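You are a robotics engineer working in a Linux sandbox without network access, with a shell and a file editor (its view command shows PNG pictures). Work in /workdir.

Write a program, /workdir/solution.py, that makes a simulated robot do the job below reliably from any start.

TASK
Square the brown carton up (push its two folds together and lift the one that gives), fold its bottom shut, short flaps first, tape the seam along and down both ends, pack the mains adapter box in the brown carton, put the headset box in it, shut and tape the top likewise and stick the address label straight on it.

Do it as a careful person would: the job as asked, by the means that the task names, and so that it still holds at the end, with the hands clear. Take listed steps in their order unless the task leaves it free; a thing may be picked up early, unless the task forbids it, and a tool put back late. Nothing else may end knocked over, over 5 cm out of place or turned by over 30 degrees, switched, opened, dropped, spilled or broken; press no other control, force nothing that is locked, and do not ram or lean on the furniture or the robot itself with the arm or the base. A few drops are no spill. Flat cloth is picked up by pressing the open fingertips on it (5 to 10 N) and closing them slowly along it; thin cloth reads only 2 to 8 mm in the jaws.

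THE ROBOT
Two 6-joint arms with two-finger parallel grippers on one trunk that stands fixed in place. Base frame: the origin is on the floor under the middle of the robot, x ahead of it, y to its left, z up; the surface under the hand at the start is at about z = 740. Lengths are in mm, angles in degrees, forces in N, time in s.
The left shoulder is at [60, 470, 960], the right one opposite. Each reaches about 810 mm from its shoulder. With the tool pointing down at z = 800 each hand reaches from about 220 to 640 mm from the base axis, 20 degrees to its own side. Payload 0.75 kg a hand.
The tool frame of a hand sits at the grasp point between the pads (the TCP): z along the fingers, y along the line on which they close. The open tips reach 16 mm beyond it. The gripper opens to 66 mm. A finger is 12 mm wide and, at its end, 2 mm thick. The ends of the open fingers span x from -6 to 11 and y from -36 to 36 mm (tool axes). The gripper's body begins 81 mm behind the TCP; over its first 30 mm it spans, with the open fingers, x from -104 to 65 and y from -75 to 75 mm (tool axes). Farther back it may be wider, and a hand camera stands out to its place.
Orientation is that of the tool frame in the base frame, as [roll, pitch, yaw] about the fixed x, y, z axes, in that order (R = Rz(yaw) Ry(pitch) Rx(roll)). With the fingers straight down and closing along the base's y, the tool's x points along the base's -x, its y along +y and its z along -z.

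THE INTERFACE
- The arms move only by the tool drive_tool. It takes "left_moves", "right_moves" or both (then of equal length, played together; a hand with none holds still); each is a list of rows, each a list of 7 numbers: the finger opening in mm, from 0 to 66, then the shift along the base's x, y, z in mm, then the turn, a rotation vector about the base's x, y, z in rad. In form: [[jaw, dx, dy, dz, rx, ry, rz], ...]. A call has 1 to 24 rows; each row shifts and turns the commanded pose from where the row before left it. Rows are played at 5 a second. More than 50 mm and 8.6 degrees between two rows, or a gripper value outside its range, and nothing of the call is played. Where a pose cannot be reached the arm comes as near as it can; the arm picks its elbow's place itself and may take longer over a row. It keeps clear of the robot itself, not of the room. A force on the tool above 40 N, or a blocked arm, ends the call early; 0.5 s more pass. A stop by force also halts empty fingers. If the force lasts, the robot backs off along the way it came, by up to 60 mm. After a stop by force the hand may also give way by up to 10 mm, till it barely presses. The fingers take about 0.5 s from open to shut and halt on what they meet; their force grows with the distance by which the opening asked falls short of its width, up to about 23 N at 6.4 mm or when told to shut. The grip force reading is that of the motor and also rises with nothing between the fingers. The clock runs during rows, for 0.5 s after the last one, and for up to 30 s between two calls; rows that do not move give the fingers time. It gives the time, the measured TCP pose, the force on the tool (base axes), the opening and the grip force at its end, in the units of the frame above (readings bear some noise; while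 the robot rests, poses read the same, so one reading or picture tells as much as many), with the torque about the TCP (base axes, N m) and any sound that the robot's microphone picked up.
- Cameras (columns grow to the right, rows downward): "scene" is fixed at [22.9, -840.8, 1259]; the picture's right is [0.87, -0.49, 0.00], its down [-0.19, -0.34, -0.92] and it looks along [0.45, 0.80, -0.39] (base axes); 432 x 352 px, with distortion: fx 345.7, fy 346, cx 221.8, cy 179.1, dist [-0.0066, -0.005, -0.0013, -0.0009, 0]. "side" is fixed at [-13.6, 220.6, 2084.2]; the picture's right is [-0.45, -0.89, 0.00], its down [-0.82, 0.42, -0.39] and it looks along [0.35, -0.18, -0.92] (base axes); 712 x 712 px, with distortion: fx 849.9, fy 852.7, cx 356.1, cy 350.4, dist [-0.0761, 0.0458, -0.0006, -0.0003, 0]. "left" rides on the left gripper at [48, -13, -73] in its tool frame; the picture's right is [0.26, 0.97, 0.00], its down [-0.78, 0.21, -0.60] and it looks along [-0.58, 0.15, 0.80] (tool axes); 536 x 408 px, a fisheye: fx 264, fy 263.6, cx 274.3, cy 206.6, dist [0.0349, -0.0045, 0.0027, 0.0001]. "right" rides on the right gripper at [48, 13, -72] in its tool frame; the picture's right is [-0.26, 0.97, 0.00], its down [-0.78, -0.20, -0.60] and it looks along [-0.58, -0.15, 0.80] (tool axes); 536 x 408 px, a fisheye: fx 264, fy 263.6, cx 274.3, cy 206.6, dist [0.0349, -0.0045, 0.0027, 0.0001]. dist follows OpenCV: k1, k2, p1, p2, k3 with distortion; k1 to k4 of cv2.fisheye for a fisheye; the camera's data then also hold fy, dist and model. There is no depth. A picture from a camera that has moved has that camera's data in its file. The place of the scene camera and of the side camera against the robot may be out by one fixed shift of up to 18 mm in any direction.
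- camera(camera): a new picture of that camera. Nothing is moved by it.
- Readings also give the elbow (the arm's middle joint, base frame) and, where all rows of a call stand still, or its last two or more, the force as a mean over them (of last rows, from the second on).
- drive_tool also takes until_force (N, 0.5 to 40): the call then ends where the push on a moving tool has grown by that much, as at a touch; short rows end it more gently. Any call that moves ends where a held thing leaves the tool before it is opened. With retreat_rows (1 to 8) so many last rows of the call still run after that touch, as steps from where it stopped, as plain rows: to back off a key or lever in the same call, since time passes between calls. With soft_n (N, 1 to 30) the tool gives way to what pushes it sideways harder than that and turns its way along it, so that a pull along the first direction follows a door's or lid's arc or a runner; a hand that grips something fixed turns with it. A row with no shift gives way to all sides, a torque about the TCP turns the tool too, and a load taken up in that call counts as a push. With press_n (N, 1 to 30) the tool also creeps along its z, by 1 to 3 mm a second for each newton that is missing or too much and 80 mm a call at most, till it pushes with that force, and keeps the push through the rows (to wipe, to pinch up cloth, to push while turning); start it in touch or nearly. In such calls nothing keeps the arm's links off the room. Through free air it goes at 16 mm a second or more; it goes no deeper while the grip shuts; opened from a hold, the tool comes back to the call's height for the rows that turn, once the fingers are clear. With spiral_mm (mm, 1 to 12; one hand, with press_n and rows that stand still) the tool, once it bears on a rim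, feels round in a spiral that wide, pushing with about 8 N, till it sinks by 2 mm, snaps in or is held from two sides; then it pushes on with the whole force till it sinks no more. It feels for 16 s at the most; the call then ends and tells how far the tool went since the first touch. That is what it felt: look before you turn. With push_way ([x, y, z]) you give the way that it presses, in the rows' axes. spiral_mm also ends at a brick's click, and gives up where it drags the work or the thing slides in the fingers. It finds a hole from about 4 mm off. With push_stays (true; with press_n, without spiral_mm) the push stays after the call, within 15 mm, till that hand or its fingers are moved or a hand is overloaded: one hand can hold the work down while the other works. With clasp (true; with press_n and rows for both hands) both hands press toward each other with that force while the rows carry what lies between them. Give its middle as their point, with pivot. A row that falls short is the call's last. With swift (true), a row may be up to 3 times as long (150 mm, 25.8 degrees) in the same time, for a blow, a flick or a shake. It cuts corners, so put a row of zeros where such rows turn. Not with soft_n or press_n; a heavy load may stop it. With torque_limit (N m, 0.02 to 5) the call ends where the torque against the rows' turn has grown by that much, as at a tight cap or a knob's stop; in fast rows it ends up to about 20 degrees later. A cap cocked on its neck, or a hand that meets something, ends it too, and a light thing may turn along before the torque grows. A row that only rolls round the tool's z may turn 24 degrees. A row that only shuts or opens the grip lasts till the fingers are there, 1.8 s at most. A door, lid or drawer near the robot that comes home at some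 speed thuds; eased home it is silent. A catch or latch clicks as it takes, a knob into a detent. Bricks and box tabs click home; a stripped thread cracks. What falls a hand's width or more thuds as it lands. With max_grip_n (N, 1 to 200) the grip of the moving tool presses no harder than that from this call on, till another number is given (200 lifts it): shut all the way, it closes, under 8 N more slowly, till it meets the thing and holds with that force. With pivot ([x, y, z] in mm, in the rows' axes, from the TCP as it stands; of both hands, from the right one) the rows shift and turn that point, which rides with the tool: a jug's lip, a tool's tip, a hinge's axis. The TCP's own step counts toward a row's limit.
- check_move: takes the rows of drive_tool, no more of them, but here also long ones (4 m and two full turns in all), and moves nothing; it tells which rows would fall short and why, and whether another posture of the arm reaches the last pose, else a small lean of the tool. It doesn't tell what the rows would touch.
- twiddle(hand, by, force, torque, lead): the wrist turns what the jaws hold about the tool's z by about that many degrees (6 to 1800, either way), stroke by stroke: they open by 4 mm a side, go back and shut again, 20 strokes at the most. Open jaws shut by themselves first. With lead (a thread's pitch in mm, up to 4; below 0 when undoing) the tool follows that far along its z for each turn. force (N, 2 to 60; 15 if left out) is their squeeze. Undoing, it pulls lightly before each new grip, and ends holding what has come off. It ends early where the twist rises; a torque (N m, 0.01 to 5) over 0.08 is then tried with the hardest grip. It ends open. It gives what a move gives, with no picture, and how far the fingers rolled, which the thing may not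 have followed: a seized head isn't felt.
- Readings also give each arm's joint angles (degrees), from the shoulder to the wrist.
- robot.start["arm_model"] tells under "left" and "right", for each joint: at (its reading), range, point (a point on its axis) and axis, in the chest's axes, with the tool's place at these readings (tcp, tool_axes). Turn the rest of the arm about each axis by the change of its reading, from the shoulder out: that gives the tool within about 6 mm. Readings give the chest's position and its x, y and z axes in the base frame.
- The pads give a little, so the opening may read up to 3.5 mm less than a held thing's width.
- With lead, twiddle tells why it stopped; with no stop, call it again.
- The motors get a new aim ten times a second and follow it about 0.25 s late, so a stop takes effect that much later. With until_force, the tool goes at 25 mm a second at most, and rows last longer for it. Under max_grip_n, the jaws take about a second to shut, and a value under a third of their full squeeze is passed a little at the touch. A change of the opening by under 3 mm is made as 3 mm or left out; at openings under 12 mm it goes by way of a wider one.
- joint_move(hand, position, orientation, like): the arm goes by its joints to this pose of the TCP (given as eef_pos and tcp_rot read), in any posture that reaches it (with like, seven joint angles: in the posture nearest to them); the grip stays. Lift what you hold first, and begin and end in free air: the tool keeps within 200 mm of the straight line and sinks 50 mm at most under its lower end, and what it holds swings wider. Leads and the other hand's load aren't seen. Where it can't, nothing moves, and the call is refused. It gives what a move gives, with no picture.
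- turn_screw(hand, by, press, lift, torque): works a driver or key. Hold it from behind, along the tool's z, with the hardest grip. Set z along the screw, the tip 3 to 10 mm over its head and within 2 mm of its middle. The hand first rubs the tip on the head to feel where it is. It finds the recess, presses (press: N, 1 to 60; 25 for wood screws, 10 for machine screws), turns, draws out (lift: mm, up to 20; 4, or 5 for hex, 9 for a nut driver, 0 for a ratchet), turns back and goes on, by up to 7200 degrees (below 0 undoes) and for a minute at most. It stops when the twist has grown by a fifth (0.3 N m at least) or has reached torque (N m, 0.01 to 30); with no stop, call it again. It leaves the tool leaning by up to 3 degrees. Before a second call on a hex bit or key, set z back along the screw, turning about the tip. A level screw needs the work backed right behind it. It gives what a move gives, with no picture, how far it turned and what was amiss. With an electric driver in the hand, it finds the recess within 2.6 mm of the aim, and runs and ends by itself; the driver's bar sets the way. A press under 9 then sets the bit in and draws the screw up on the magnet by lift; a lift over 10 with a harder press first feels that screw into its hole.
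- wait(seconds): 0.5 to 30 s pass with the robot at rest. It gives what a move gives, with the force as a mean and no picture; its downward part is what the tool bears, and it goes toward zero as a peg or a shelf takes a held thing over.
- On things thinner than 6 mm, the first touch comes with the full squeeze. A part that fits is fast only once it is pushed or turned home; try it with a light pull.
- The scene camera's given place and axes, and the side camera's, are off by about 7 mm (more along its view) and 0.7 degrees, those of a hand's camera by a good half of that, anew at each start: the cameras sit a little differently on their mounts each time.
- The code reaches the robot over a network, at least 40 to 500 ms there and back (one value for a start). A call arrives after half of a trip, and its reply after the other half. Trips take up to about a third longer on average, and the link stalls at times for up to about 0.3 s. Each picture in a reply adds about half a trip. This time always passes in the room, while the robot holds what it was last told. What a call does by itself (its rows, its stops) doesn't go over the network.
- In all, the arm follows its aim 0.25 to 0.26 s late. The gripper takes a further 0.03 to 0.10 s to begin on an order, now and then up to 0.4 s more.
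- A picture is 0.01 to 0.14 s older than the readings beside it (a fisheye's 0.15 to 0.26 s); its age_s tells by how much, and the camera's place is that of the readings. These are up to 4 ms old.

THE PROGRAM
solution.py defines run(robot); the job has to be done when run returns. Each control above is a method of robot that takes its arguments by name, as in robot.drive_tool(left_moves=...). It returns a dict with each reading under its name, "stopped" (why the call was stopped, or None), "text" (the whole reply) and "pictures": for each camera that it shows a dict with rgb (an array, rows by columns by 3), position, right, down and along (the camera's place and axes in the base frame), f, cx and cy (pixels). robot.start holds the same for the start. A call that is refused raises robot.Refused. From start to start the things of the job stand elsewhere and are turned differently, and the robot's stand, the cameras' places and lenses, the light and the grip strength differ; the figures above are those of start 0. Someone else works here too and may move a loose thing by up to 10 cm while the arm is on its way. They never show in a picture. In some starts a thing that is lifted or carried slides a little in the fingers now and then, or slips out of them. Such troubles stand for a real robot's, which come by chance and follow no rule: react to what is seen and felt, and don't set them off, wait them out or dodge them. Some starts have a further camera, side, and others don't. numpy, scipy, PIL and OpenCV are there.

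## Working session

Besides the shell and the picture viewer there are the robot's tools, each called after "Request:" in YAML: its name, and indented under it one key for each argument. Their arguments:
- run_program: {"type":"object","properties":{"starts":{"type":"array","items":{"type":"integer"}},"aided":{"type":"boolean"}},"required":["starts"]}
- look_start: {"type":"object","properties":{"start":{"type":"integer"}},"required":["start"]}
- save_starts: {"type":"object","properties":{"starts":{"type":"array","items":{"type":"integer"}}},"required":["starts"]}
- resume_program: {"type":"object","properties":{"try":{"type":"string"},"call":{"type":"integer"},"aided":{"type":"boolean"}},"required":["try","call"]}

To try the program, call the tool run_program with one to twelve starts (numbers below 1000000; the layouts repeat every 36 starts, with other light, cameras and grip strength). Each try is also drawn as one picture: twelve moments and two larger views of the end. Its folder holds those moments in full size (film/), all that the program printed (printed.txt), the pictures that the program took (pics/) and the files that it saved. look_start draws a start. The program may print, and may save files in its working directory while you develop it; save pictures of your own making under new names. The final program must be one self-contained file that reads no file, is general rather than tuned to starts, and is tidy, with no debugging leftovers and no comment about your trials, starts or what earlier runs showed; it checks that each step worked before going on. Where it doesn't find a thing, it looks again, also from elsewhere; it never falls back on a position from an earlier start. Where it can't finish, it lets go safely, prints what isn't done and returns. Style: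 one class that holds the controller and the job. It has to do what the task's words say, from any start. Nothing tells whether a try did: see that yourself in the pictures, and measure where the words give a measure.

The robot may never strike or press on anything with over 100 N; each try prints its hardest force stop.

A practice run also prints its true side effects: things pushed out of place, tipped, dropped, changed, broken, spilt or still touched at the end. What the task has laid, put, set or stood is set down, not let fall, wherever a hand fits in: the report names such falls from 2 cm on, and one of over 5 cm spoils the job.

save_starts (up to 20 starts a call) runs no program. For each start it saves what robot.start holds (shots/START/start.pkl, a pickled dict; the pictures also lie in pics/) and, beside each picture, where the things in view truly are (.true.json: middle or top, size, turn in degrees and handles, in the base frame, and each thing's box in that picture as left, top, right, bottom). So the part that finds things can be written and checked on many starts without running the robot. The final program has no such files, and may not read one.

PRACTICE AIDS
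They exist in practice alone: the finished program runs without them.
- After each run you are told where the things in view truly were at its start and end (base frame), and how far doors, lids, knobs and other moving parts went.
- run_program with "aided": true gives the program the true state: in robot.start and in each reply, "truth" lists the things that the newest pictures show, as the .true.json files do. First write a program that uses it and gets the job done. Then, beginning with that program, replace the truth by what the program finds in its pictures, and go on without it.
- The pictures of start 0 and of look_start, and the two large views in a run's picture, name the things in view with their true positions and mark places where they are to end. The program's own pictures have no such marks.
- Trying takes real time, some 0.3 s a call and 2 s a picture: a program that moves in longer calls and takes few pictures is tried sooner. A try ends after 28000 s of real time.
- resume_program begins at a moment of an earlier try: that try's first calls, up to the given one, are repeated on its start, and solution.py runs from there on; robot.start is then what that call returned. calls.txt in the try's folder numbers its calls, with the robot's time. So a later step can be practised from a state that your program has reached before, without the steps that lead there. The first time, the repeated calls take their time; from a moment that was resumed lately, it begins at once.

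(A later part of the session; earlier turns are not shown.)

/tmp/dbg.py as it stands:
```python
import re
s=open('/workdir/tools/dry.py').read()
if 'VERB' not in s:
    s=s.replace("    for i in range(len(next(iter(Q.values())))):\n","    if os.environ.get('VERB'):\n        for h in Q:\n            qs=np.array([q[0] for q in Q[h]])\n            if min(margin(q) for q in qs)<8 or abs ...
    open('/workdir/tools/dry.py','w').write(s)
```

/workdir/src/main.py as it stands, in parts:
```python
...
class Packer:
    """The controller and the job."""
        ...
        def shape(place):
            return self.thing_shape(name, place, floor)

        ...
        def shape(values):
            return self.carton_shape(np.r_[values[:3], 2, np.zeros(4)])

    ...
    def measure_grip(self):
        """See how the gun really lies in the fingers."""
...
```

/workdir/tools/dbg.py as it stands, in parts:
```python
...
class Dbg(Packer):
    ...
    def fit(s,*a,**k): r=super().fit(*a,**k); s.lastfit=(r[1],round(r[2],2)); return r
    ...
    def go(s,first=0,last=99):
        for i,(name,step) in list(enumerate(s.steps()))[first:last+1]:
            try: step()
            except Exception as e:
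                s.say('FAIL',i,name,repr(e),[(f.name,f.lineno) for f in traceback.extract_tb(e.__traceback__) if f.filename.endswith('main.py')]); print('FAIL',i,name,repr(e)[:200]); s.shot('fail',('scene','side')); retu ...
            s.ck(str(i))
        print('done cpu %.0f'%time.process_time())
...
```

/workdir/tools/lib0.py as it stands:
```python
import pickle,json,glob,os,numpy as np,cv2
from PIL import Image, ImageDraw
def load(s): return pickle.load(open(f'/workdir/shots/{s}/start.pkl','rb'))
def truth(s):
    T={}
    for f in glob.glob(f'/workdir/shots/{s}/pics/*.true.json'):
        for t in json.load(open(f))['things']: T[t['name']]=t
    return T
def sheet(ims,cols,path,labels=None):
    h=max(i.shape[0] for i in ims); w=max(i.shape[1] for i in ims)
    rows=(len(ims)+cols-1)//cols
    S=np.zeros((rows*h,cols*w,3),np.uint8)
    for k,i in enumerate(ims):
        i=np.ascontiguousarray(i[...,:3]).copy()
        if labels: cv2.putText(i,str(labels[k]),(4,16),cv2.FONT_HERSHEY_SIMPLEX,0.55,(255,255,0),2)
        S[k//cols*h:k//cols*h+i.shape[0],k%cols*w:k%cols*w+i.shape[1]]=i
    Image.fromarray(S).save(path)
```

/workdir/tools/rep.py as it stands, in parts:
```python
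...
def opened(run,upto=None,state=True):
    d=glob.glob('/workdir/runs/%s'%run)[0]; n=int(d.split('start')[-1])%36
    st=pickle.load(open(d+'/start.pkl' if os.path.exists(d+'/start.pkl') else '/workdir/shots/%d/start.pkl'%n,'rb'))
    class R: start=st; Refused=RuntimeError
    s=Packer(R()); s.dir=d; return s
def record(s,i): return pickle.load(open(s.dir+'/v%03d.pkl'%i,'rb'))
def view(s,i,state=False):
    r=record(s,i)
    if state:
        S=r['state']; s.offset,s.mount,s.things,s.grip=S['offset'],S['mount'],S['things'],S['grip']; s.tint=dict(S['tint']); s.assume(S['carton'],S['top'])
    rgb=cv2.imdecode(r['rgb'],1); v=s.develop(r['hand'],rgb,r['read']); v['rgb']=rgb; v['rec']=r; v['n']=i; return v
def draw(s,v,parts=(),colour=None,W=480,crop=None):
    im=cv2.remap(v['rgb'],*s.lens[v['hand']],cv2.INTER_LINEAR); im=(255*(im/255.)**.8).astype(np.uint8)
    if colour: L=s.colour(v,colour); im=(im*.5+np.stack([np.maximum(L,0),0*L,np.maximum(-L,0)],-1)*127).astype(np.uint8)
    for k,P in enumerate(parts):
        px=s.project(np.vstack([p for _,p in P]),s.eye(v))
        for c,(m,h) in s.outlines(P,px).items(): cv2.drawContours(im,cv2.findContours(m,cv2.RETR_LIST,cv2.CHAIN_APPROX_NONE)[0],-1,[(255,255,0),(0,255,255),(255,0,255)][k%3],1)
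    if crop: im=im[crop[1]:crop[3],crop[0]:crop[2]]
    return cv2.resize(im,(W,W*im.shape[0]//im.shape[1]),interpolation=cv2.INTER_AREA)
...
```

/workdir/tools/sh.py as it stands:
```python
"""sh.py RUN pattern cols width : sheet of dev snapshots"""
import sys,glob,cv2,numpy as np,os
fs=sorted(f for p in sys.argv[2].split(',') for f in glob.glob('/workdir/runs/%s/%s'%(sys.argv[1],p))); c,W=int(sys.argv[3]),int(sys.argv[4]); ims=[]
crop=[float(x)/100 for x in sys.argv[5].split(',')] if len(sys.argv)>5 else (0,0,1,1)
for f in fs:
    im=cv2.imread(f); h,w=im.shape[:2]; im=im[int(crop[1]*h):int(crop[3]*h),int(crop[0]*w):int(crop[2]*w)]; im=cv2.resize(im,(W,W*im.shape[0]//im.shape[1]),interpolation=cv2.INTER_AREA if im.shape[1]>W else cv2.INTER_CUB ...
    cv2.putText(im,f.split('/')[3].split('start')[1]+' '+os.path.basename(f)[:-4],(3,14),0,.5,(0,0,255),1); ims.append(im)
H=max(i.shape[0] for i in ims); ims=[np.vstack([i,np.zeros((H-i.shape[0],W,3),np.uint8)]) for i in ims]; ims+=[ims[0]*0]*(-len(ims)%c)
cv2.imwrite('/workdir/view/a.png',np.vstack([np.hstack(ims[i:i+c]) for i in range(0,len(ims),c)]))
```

View /workdir/view/a.png

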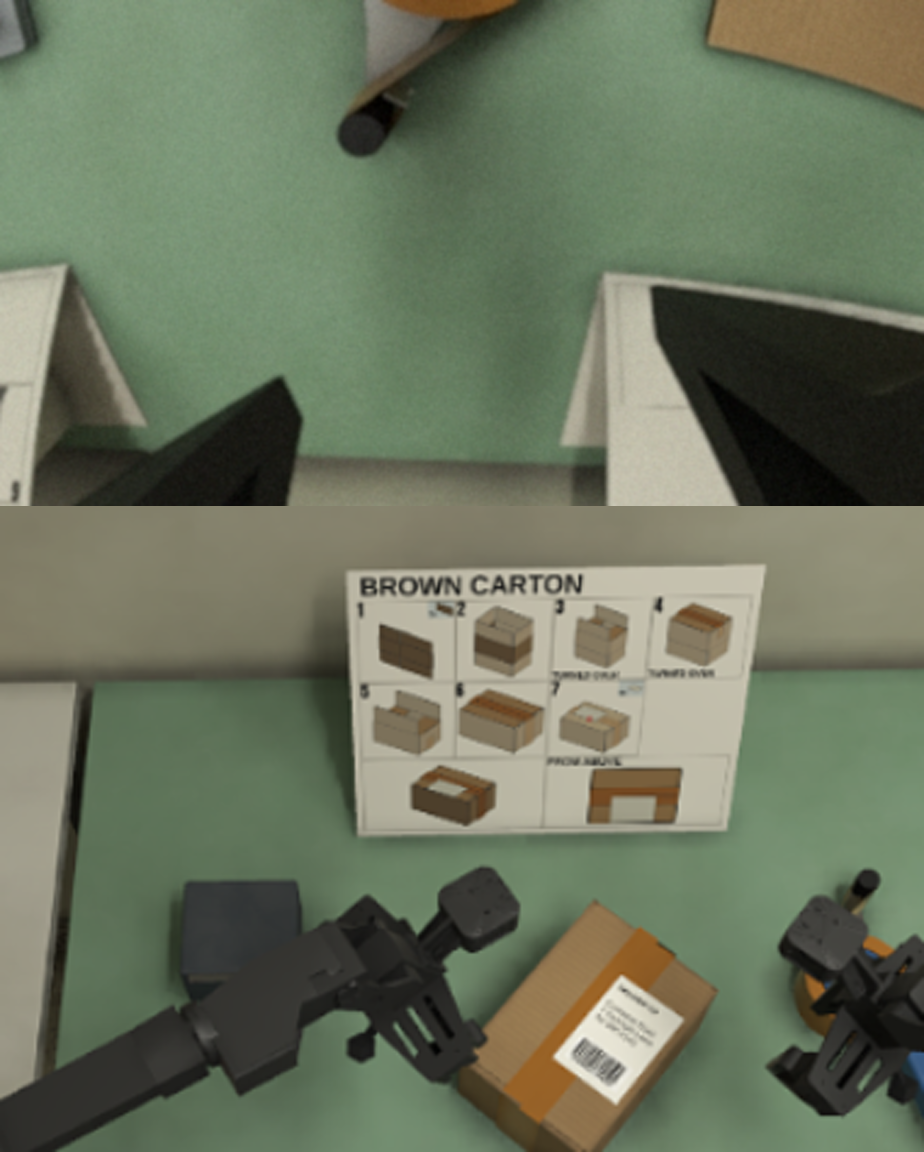

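```bash
cd /workdir; for s in 12 31 0; do echo == $s; grep -A40 "ck 1 " runs/083_start$s/log.txt | grep "  L8[012]" | tail -n 5| head -4 | cut -c1-150; done; grep "  \. L" runs/083_start12/log.txt | cut -c1-70;  grep -A40 "ck 4 " runs/083_start0/log.txt | cut -c1-160; ls runs/083_start0/v*.pkl | tail -3
```

```text
== 12
  84   L818 l tip[-201    1   18] lag[ 0 -1 -2] F[-4 -5  2] g0.0 | r tip[200  -1  17] lag[ 0  1 -1] F[1 0 3] g66.0
  86   L820 l tip[-197    3   12] lag[ -1  -3 -14] F[-11 -13  15] g0.0 | r tip[198  -2   2] lag[ 0  2 -4] F[  5 -13  22] g64.3
  90   L823 l tip[-166  -15   13] lag[-23  15  -7] F[-10 -11   5] g0.0 | r tip[179  -5   7] lag[10  5 -2] F[ 4 -1 -2] g66.0
  94   L825 l tip[-160  -21   13] lag[-29  21  -8] F[11 12 -4] g0.0 | r tip[160  -2  74] lag[11  2 -2] F[ 0  1 -4] g66.0
== 31
 104   L818 l tip[-203   -1   16] lag[2 1 0] F[-1 -1  3] g0.0 | r tip[199   0  15] lag[1 0 1] F[0 1 3] g66.0
 107   L820 l tip[-199    1    2] lag[ 0 -1 -4] F[-10  -8  12] g0.0 | r tip[199   0   2] lag[-1  0 -4] F[  5 -10  12] g66.0
 110   L823 l tip[-189    1    2] lag[ 1 -1  0] F[-14  -5   3] g0.0 | r tip[189   2   6] lag[ 0 -2 -1] F[ 9 -3  1] g66.0
 114   L825 l tip[-189    2    3] lag[-1 -2 -1] F[-2  7 -4] g0.0 | r tip[169   3  77] lag[ 2 -3 -5] F[10 -2 -2] g66.0
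== 0
  78   L818 l tip[-202    0   13] lag[1 0 2] F[-5 -4  3] g0.0 | r tip[201  -1  16] lag[0 1 0] F[0 0 3] g66.1
  80   L820 l tip[-198    2    2] lag[ 0 -2 -4] F[-7 -5  8] g0.0 | r tip[200  -2   2] lag[-1  2 -3] F[  4 -11  15] g66.1
  83   L823 l tip[-189    3    3] lag[ 0 -3 -2] F[-15  -7   2] g0.0 | r tip[188   1   5] lag[ 1 -1  0] F[ 8  0 -3] g66.1
  87   L825 l tip[-187    1    3] lag[-2 -1 -1] F[ 0  8 -4] g0.0 | r tip[170   1  75] lag[ 2 -1 -3] F[ 9 -1 -2] g66.1
  82  . L817 [ 386.4 -245.5 -100. ] z746 tilt 0  
  84  . L818 [ 386.4 -245.5 -100. ] z746 tilt 0  
  86  . L820 [ 386.4 -245.5 -100. ] z746 tilt 0  
  90  . L823 [ 387.  -235.5  -99. ] z746 tilt 0  
  94  . L825 [ 386.5 -236.5  -99. ] z746 tilt 0  
 101  . L827 [ 389.7 -227.6 -100. ] z746 tilt 0  
 103  . L831 [ 389.7 -227.6 -100. ] z746 tilt 0  
 156 ck 4 call 91
 177 look [354. -96. -46.  88.  -0.  56.   1.  57.] err [2.3 0.6 0.3] z866 lb51 rb52 lw88 fit (257, 0.93)
 177 ck 5 call 100
 225  . hold_flaps_shut [366.5 -99.7 -41.9] z866 tilt 90 bb90 fb8 lb90 rb90 bt5 lw92 
 236 look [ 365. -100.  -42.   92.   90.   90.   90.   90.] err [ 1.5  2.7 -0. ] z866 bb90 fb4 lb90 rb90 lw92 fit (211, 0.74)
 236 ck 6 call 128
 246 find tape gun [ 515.1 -509.9   -1. ] err [-1.2 -0.1 -0.1] (83, 0.95)
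 261  . take_gun [ 363.5 -103.2  -41.9] z866 tilt 90 bb90 fb4 lb90 rb90 lw92 
 271 grip [-40.  -16.5   0. ] beta 51.0 y [0.0, -1.0, 0.0] (49, 0.45)
 271 FAIL 7 tape the bottom RuntimeError('the gun does not lie in the hand as it should') [('tape_seam', 1336), ('tape', 1062), ('measure_grip', 1013), ('expect
 271  . fail [ 363.5 -103.2  -41.9] z866 tilt 90 bb90 fb4 lb90 rb90 lw92 
runs/083_start0/v026.pkl
runs/083_start0/v027.pkl
runs/083_start0/v028.pkl
```

```bash
cd /workdir; cat tools/geo.py | cut -c1-200 | head -14; cat tools/rep.py | cut -c1-220; python tools/sh.py 083_start12 's*L820_scene.jpg,s*fail_side.jpg' 2 800
```

```text
from dev import *
def box(lo,hi,step=12):
    g=np.stack(np.meshgrid(*[np.linspace(a,b,max(2,int((b-a)/step)+1)) for a,b in zip(lo,hi)],indexing='ij'),-1).reshape(-1,3)
    return g[((g==lo)|(g==hi)).any(1)]
def finger(sg):
    return np.array([(x,sg*y,z) for z,x0,x1,t in[(z,-1-(16-z)*.4,11+(16-z)*.2,2+(16-z)*.31) for z in np.arange(16,-50,-4)]+[(z,-32,22,24) for z in(-52,-58,-66,-74,-80)] for x in np.linspace(x0,x1,5) f
def handpts(h,jaw):
    y=13*SG[h]
    P={'rail':box((-36,-75,-111),(22,75,-81),8),'housing':np.vstack([A(-82,0,-104.6)+box((-22,-22,-18),(22,22,12),8)@rot(Y,25).T,box((-70,-15,-135),(-30,15,-108))]),'fisheye':box((38,y-13,-98),(65,y+1
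    P['finger+']=finger(1)+A(0,jaw/2,0); P['finger-']=finger(-1)-A(0,jaw/2,0); return P
def armpts(h,q,jaw):
    p,R,el,w=fk(h,q,True); P={k:p+v@R.T for k,v in handpts(h,jaw).items()}
    F=frame(w-el,A(.01,1,.02)); P['forearm']=el+box((-26,-26,0),(26,26,300),20)@F.T; return P
from scipy.spatial import cKDTree
"""offline replay helpers"""
import sys; sys.path.insert(0,'/workdir/tools')
from dbg import *
from lib0 import sheet
def opened(run,upto=None,state=True):
    d=glob.glob('/workdir/runs/%s'%run)[0]; n=int(d.split('start')[-1])%36
    st=pickle.load(open(d+'/start.pkl' if os.path.exists(d+'/start.pkl') else '/workdir/shots/%d/start.pkl'%n,'rb'))
    class R: start=st; Refused=RuntimeError
    s=Packer(R()); s.dir=d; return s
def record(s,i): return pickle.load(open(s.dir+'/v%03d.pkl'%i,'rb'))
def view(s,i,state=False):
    r=record(s,i)
    if state:
        S=r['state']; s.offset,s.mount,s.things,s.grip=S['offset'],S['mount'],S['things'],S['grip']; s.tint=dict(S['tint']); s.assume(S['carton'],S['top'])
    rgb=cv2.imdecode(r['rgb'],1); v=s.develop(r['hand'],rgb,r['read']); v['rgb']=rgb; v['rec']=r; v['n']=i; return v
def draw(s,v,parts=(),colour=None,W=480,crop=None):
    im=cv2.remap(v['rgb'],*s.lens[v['hand']],cv2.INTER_LINEAR); im=(255*(im/255.)**.8).astype(np.uint8)
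    if colour: L=s.colour(v,colour); im=(im*.5+np.stack([np.maximum(L,0),0*L,np.maximum(-L,0)],-1)*127).astype(np.uint8)
    for k,P in enumerate(parts):
        px=s.project(np.vstack([p for _,p in P]),s.eye(v))
        for c,(m,h) in s.outlines(P,px).items(): cv2.drawContours(im,cv2.findContours(m,cv2.RETR_LIST,cv2.CHAIN_APPROX_NONE)[0],-1,[(255,255,0),(0,255,255),(255,0,255)][k%3],1)
    if crop: im=im[crop[1]:crop[3],crop[0]:crop[2]]
    return cv2.resize(im,(W,W*im.shape[0]//im.shape[1]),interpolation=cv2.INTER_AREA)
def true_things(T):
    o={}
    for n,k,d in((ADAPTER,ADAPTER,0),(HEADSET,HEADSET,0),(LABEL,LABEL,90),(GUN,'blue tape gun',0)):
        if k in T: o[n]=vec(*T[k]['centre'][:2],T[k]['yaw']+d)
    return o
def true_flat(T): c=T['carton']; return np.r_[(vec(*c['centre'])+75*heading(c['yaw']))[:2],c['yaw']]
def gauge(s,V,T):
    """rigid map truth -> my frame from flat carton, boxes, label"""
    TT=true_things(T); a=[true_flat(T)[:2]]; b=[s.carton[:2]]; dy=wrap(s.carton[2]-true_flat(T)[2],180)
    R=rot(Z,dy)[:2,:2]; t=b[0]-R@a[0]
    return lambda p:np.r_[R@p[:2]+t,p[2]+dy]
```

View /workdir/view/a.png

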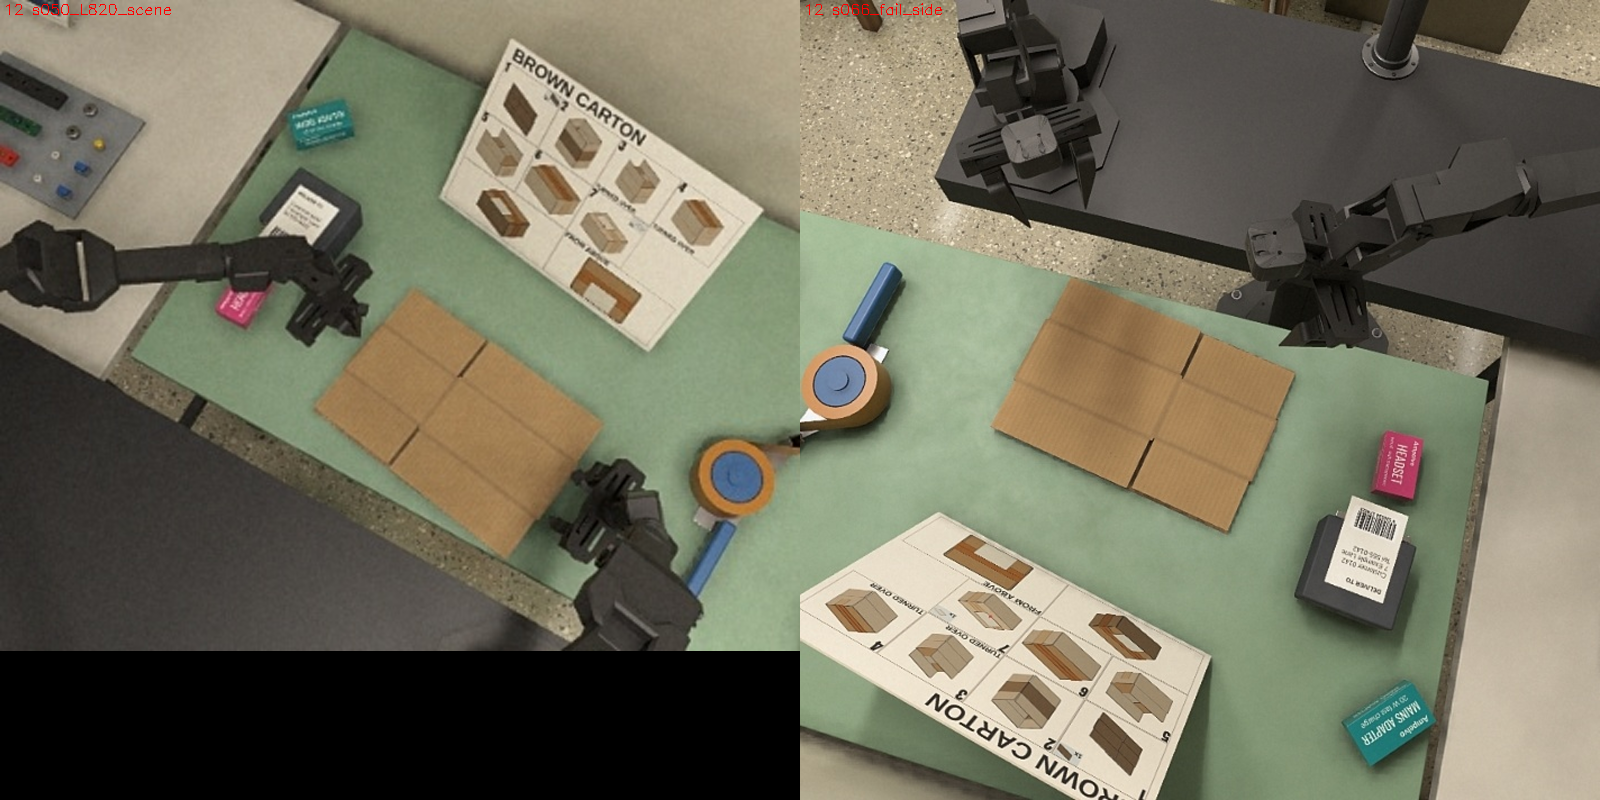

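```bash
cd /workdir; cat > tools/gv.py <<'E'
"""gun-in-hand views with fits"""
import sys; sys.path.insert(0,'/workdir/tools')
from rep import *
ims=[]
for run in sys.argv[1:]:
    s=opened(run)
    for f in sorted(glob.glob(s.dir+'/v*.pkl')):
        i=int(f[-7:-4])
        if 'measure_grip' in record(s,i)['by']:
            v=view(s,i,True); s.snap=lambda *h:[v]; got=[]; fit=Packer.fit
            s.fit=lambda *a,**k:(got.append((a[1],fit(s,*a,**k))),got[-1][1])[1]
            try: s.measure_grip()
            except RuntimeError as e: pass
            shape,(val,ag,sh)=got[-1]; print(run,i,val,ag,round(sh,2))
            s.eye=lambda v,e=None:s.mount['right']; ims.append(draw(s,v,[shape(val)],None,640,(120,60,620,460))); del s.eye
ims+=[ims[0]*0]*(len(ims)%2); cv2.imwrite('/workdir/view/a.png',np.vstack([np.hstack(ims[i:i+2]) for i in range(0,len(ims),2)])[...,::-1])
E
python tools/gv.py 083_start0 083_start31 080_start17
```

```text
083_start0 28 [ 49.8 -49.7   8.4  -0.5  -2.5] 49 0.45
083_start31 29 [ 48.2 -44.9  12.4  -0.2  -0.6] 59 0.76
083_start31 52 [ 48.  -49.   10.1  -1.3  -2.7] 53 0.55
080_start17 27 [ 50.  -45.3   8.6  -1.6  -2.1] 58 0.59
```

View /workdir/view/a.png

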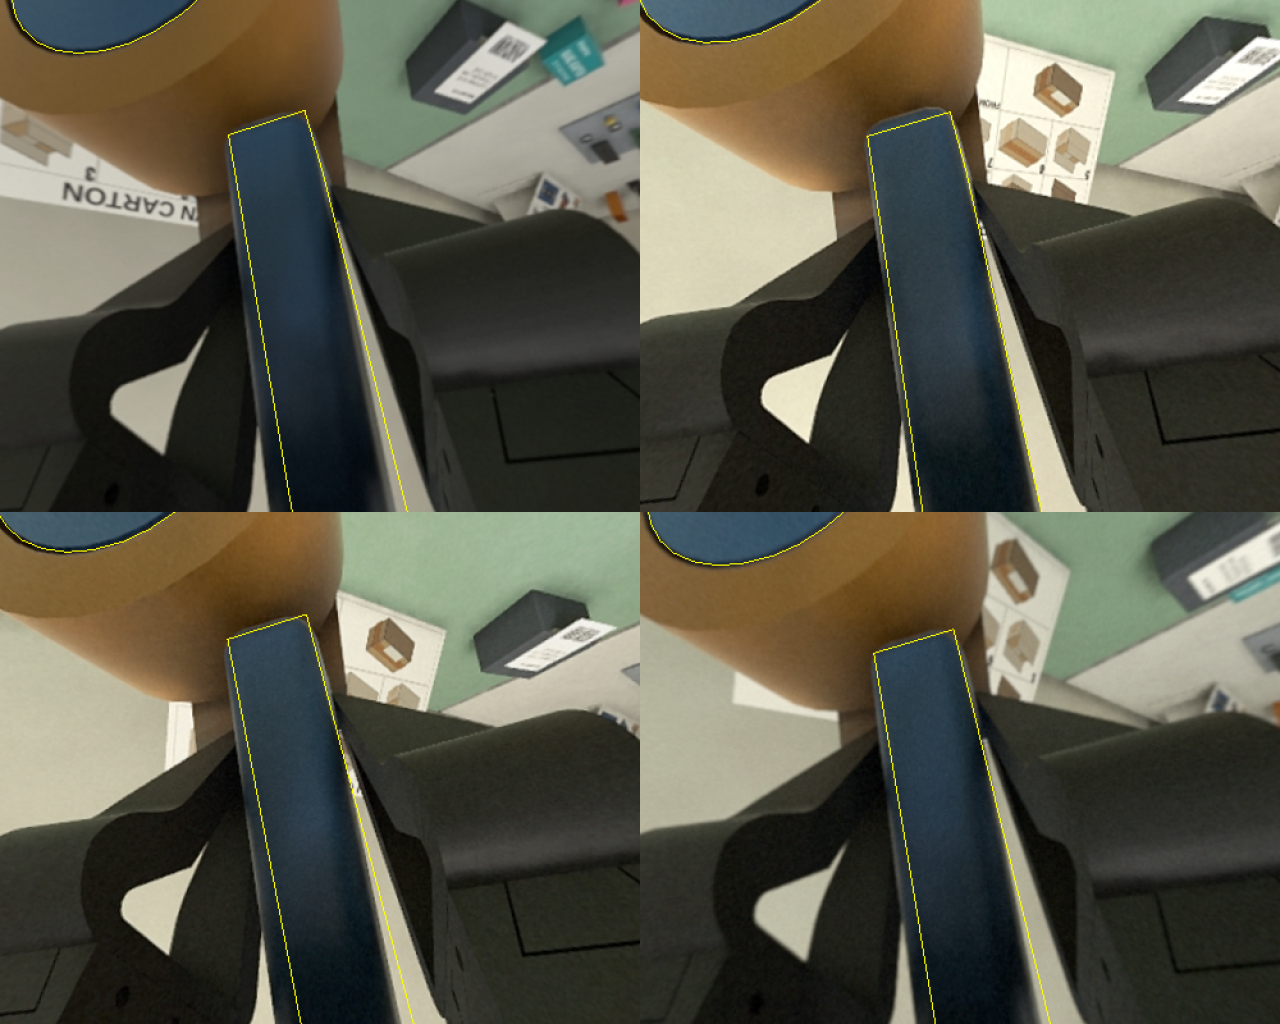

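```bash
cd /workdir; cat > solution.py <<'E'
import sys; sys.path.insert(0,'/workdir/tools')
from dbg import *
def run(robot):
    d=Dbg(robot,600,('083_start0','5')); d.trace=('fold_long_flaps',); d.pics=('scene','left'); d.go(6,6)
E
```

```text
(no output)
```

Request:
resume_program:
  try: "083_start0"
  call: 100
  aided: true

```text
start 0: the program ran to its end; ended at 251 s after 74 calls; force stops 0; side effects: mo carton back is still touched; mo carton back bottom is still touched; picture: runs/084_start0/film.png
truly, at the start (base frame, mm): brown carton middle [471.0, -62.0, 742.0], turned -88.0 degrees; mains adapter box middle [308.0, 115.0, 758.0], turned 91.0 degrees; brown carton inside top [427.0, -63.0, 818.0], turned -88.0 degrees; headset box middle [404.0, 240.0, 756.0], turned 153.0 degrees; address label middle [583.0, 140.0, 815.0], turned -76.0 degrees; brown carton front bottom flap middle [383.0, -65.0, 742.0], turned to 0.0 degrees (shut 90.0, open 0.0); brown carton left bottom flap middle [385.0, -30.0, 748.0], turned to 0.0 degrees (shut 90.0, open 0.0); brown carton back bottom flap middle [389.0, -215.0, 751.0], turned to 0.0 degrees (shut 90.0, open 0.0); brown carton right bottom flap middle [394.0, -250.0, 744.0], turned to -0.0 degrees (shut 90.0, open 0.0); brown carton left wall middle [470.0, -27.0, 748.0], turned to 2.0 degrees (shut 90.0, open 0.0); brown carton back wall middle [478.0, -211.0, 751.0], turned to 178.0 degrees (shut 90.0, open 0.0); brown carton right wall middle [479.0, -247.0, 744.0], turned to 2.0 degrees (shut 90.0, open 0.0); brown carton left top flap middle [555.0, -23.0, 748.0], turned to 0.0 degrees (shut 90.0, open 0.0); brown carton front top flap middle [560.0, -58.0, 742.0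], turned to 0.0 degrees (shut 90.0, open 0.0); label feeder middle [608.0, 146.0, 777.0], turned -76.0 degrees; brown carton back top flap middle [566.0, -208.0, 751.0], turned to 0.0 degrees (shut 90.0, open 0.0)
truly, at the end (base frame, mm): brown carton middle [296.0, -192.0, 862.0], turned -40.0 degrees; mains adapter box middle [514.0, 303.0, 758.0], turned 92.0 degrees; brown carton inside top [345.0, -134.0, 908.0], turned -40.0 degrees; headset box middle [404.0, 240.0, 756.0], turned 153.0 degrees; address label middle [583.0, 140.0, 815.0], turned -76.0 degrees; brown carton left bottom flap middle [287.0, -83.0, 910.0], turned to 90.0 degrees (shut 90.0, open 0.0); brown carton back bottom flap middle [365.0, -100.0, 915.0], turned to 90.4 degrees (shut 90.0, open 0.0); brown carton left wall middle [258.0, -59.0, 863.0], turned to 92.3 degrees (shut 90.0, open 0.0); brown carton back wall middle [390.0, -71.0, 865.0], turned to 87.7 degrees (shut 90.0, open 0.0); brown carton front bottom flap middle [308.0, -177.0, 945.0], turned to 33.0 degrees (shut 90.0, open 0.0); brown carton right bottom flap middle [398.0, -181.0, 910.0], turned to 90.1 degrees (shut 90.0, open 0.0); brown carton left top flap middle [259.0, -58.0, 778.0], turned to 0.0 degrees (shut 90.0, open 0.0); brown carton back top flap middle [397.0, -63.0, 777.0], turned to -12.8 degrees (shut 90.0, open 0.0); brown carton right wall middle [429.0, -203.0, 864.0], turned to 92.3 degrees (shut 90.0, open 0.0); brown carton front top flap middle [305.0, -181.0, 776.0], turned to 19.8 degrees (shut 90.0, open 0.0); brown carton right top flap middle [430.0, -202.0, 779.0], turned to 0.0 degrees (shut 90.0, open 0.0)
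truly, parts that move: brown carton front bottom flap turns from 90 (shut) to 0 (open) degrees: 0 at the start, -7.4 to 70.6 on the way, 33 at the end; brown carton left bottom flap turns from 90 (shut) to 0 (open) degrees: 0 at the start, -0.4 to 100.8 on the way, 90 at the end; brown carton back bottom flap turns from 90 (shut) to 0 (open) degrees: 0 at the start, -0.9 to 90.4 on the way, 90.4 at the end; brown carton right bottom flap turns from 90 (shut) to 0 (open) degrees: -0 at the start, -0.6 to 104.1 on the way, 90.1 at the end; brown carton left wall turns from 90 (shut) to 0 (open) degrees: 2 at the start, 2 to 131.4 on the way, 92.3 at the end; brown carton back wall turns from 90 (shut) to 0 (open) degrees: 178 at the start, 48.6 to 178 on the way, 87.7 at the end; brown carton right wall turns from 90 (shut) to 0 (open) degrees: 2 at the start, 2 to 131.4 on the way, 92.3 at the end; brown carton left top flap turns from 90 (shut) to 0 (open) degrees: 0 at the start, 0 to 0 on the way, 0 at the end
FAIL 6 fold the long bottom flaps RuntimeError('the carton does not look as it should')
```

```bash
cd /workdir; cut -c1-130 runs/084_start0/log.txt; ls runs/084_start0/*left.jpg | tail -9
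```

```text
 179   L939 l tip[-134   75  106] lag[ 3 -1 -1] F[ 8 -1  1] g36.1
 179  . L939 [352.  -96.2 -45.9] z866 tilt 90 lb51 rb52 lw88 
 182   L939 l tip[-84  73  52] lag[0 1 1] F[-8  1  1] g2.7
 182  . L939 [351.  -95.2 -44.9] z866 tilt 90 lb51 rb52 lw87 
 186   L940 r tip[-21   9  95] lag[-1 -2  0] F[-1 -9 -3] g65.7
 186  . L940 [351.  -95.7 -45.9] z866 tilt 90 lb51 rb52 lw87 
 188   L941 r tip[-32   8  28] lag[ 2 -2  2] F[0 2 3] g66.1
 188  . L941 [351.5 -95.7 -45.9] z866 tilt 90 lb51 rb52 lw87 
 191   L942 r tip[-34  10 -17] lag[ 31  -3 -18] F[-9  2 18] g61.6
 191  . L942 [ 364.5 -100.7  -42.9] z866 tilt 90 fb-7 lb94 rb82 lw92 
 194   L943 l tip[-80  45  42] lag[-4 -4 -6] F[-1  5  1] g3.4
 194  . L943 [ 365.  -100.2  -42.9] z866 tilt 90 bb36 fb-7 lb94 rb82 lw92 
 197   L944 r tip[ 20 -18  69] lag[ 2 -1  0] F[-1 -1 -5] g49.8
 197  . L944 [ 360.  -102.2  -41.9] z868 tilt 90 bb36 lb96 rb82 lw92 
 199   L945 r tip[139 -25 119] lag[-2 -2  1] F[-4 -9 -3] g49.8
 199  . L945 [ 360.  -102.2  -41.9] z868 tilt 90 bb36 lb96 rb82 lw92 
 203   L946 l tip[-74   9   6] lag[-10  -2 -42] F[-3  0 21] g38.4
 203  . L946 [ 354.5 -111.2  -42.9] z866 tilt 90 bb77 lb89 rb89 bt-7 ft6 lw91 
 207   L947 r tip[ 23  43 109] lag[ 2 -1  1] F[ -1 -14  -4] g0.0
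 207  . L947 [ 354.5 -111.2  -42.9] z866 tilt 90 bb77 lb89 rb89 bt-7 ft6 lw91 
 209   L948 r tip[24 44 20] lag[ 1 -2  0] F[0 2 4] g0.0
 209  . L948 [ 354.5 -111.2  -42.9] z866 tilt 90 bb77 lb89 rb89 bt-7 ft6 lw91 
 211   L949 r tip[22 49  4] lag[  3  -7 -26] F[ 3  6 22] g0.0
 211  . L949 [ 358.5 -107.2  -42.9] z866 tilt 90 bb90 lb99 rb90 bt-3 lw91 
 214   L950 l tip[-133   10  114] lag[3 1 0] F[ 4 -2 -1] g36.1
 214  . L950 [ 358.5 -106.7  -42.9] z866 tilt 90 bb90 lb90 rb90 lw91 
 215   L951 l tip[-134  -76  105] lag[3 1 0] F[-6  6 -2] g36.1
 215  . L951 [ 358.5 -106.7  -42.9] z866 tilt 90 bb90 lb90 rb90 lw91 
 218   L951 l tip[-88 -85  59] lag[ 4 10 -6] F[-9  3  2] g2.7
 218  . L951 [ 358.5 -106.7  -42.9] z866 tilt 90 bb90 fb3 lb90 rb90 lw91 
 224   L951 l tip[-85 -42   6] lag[  1  34 -42] F[-21   3  23] g36.9
 224  . L951 [ 360.  -107.7  -42.9] z866 tilt 90 bb90 fb71 lb90 rb90 lw92 
 228   L952 l tip[-106   -9  102] lag[ 2  0 -2] F[ 0  0 -4] g49.8
 228  . L952 [ 359.5 -107.7  -42.9] z866 tilt 90 bb90 fb30 lb90 rb90 lw92 
 230   L953 l tip[-48   1  60] lag[ 3 -1  0] F[-8  3 -1] g65.7
 230  . L953 [ 359.5 -107.7  -42.9] z866 tilt 90 bb90 fb30 lb90 rb90 lw92 
 233   L953 l tip[-39  31   2] lag[-11 -31  -6] F[ 4  6 35] g63.5
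 233  . L953 [ 358.  -114.2  -39.9] z866 tilt 90 bb90 fb70 lb90 rb90 bt-4 ft3 lw92 
 233  . hold_flaps_shut [ 358.  -114.2  -39.9] z866 tilt 90 bb90 fb70 lb90 rb90 bt-4 ft3 lw92 
 235   L954 r tip[24 43 26] lag[ 1 -1 -3] F[ 1 -1 -4] g0.0
 235  . L954 [ 345.1 -128.7  -39.9] z864 tilt 89 bb90 fb38 lb90 rb90 bt-12 ft18 lw92 
 237   L955 r tip[ 81 -19  45] lag[ 4  1 -2] F[2 9 0] g0.0
 237  . L955 [ 344.1 -130.2  -39.9] z864 tilt 89 bb90 fb38 lb90 rb90 bt-13 ft19 lw92 
 250 look [354. -96. -46.  90.  90.  90.  90.  90.] err [11.8 36.1 -5.7] z864 bb90 fb33 lb90 rb90 bt-13 ft20 lw92 fit (263, 0.67)
 250 FAIL 6 fold the long bottom flaps RuntimeError('the carton does not look as it should') [('shut_long_flaps', 1310), ('look_at
 250  . fail [ 342.6 -131.7  -39.9] z864 tilt 89 bb90 fb33 lb90 rb90 bt-13 ft20 lw92 
runs/084_start0/s138_L950_left.jpg
runs/084_start0/s141_L951_left.jpg
runs/084_start0/s144_L951_left.jpg
runs/084_start0/s147_L951_left.jpg
runs/084_start0/s150_L952_left.jpg
runs/084_start0/s153_L953_left.jpg
runs/084_start0/s156_L953_left.jpg
runs/084_start0/s160_L954_left.jpg
runs/084_start0/s163_L955_left.jpg
```

```bash
cd /workdir; python tools/sh.py 084_start0 's10[0-3]*left.jpg,s141*left.jpg,s144*left.jpg,s147*left.jpg,s156*left.jpg,s147*scene.jpg,s146*scene.jpg' 3 500
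```

```text
(no output)
```

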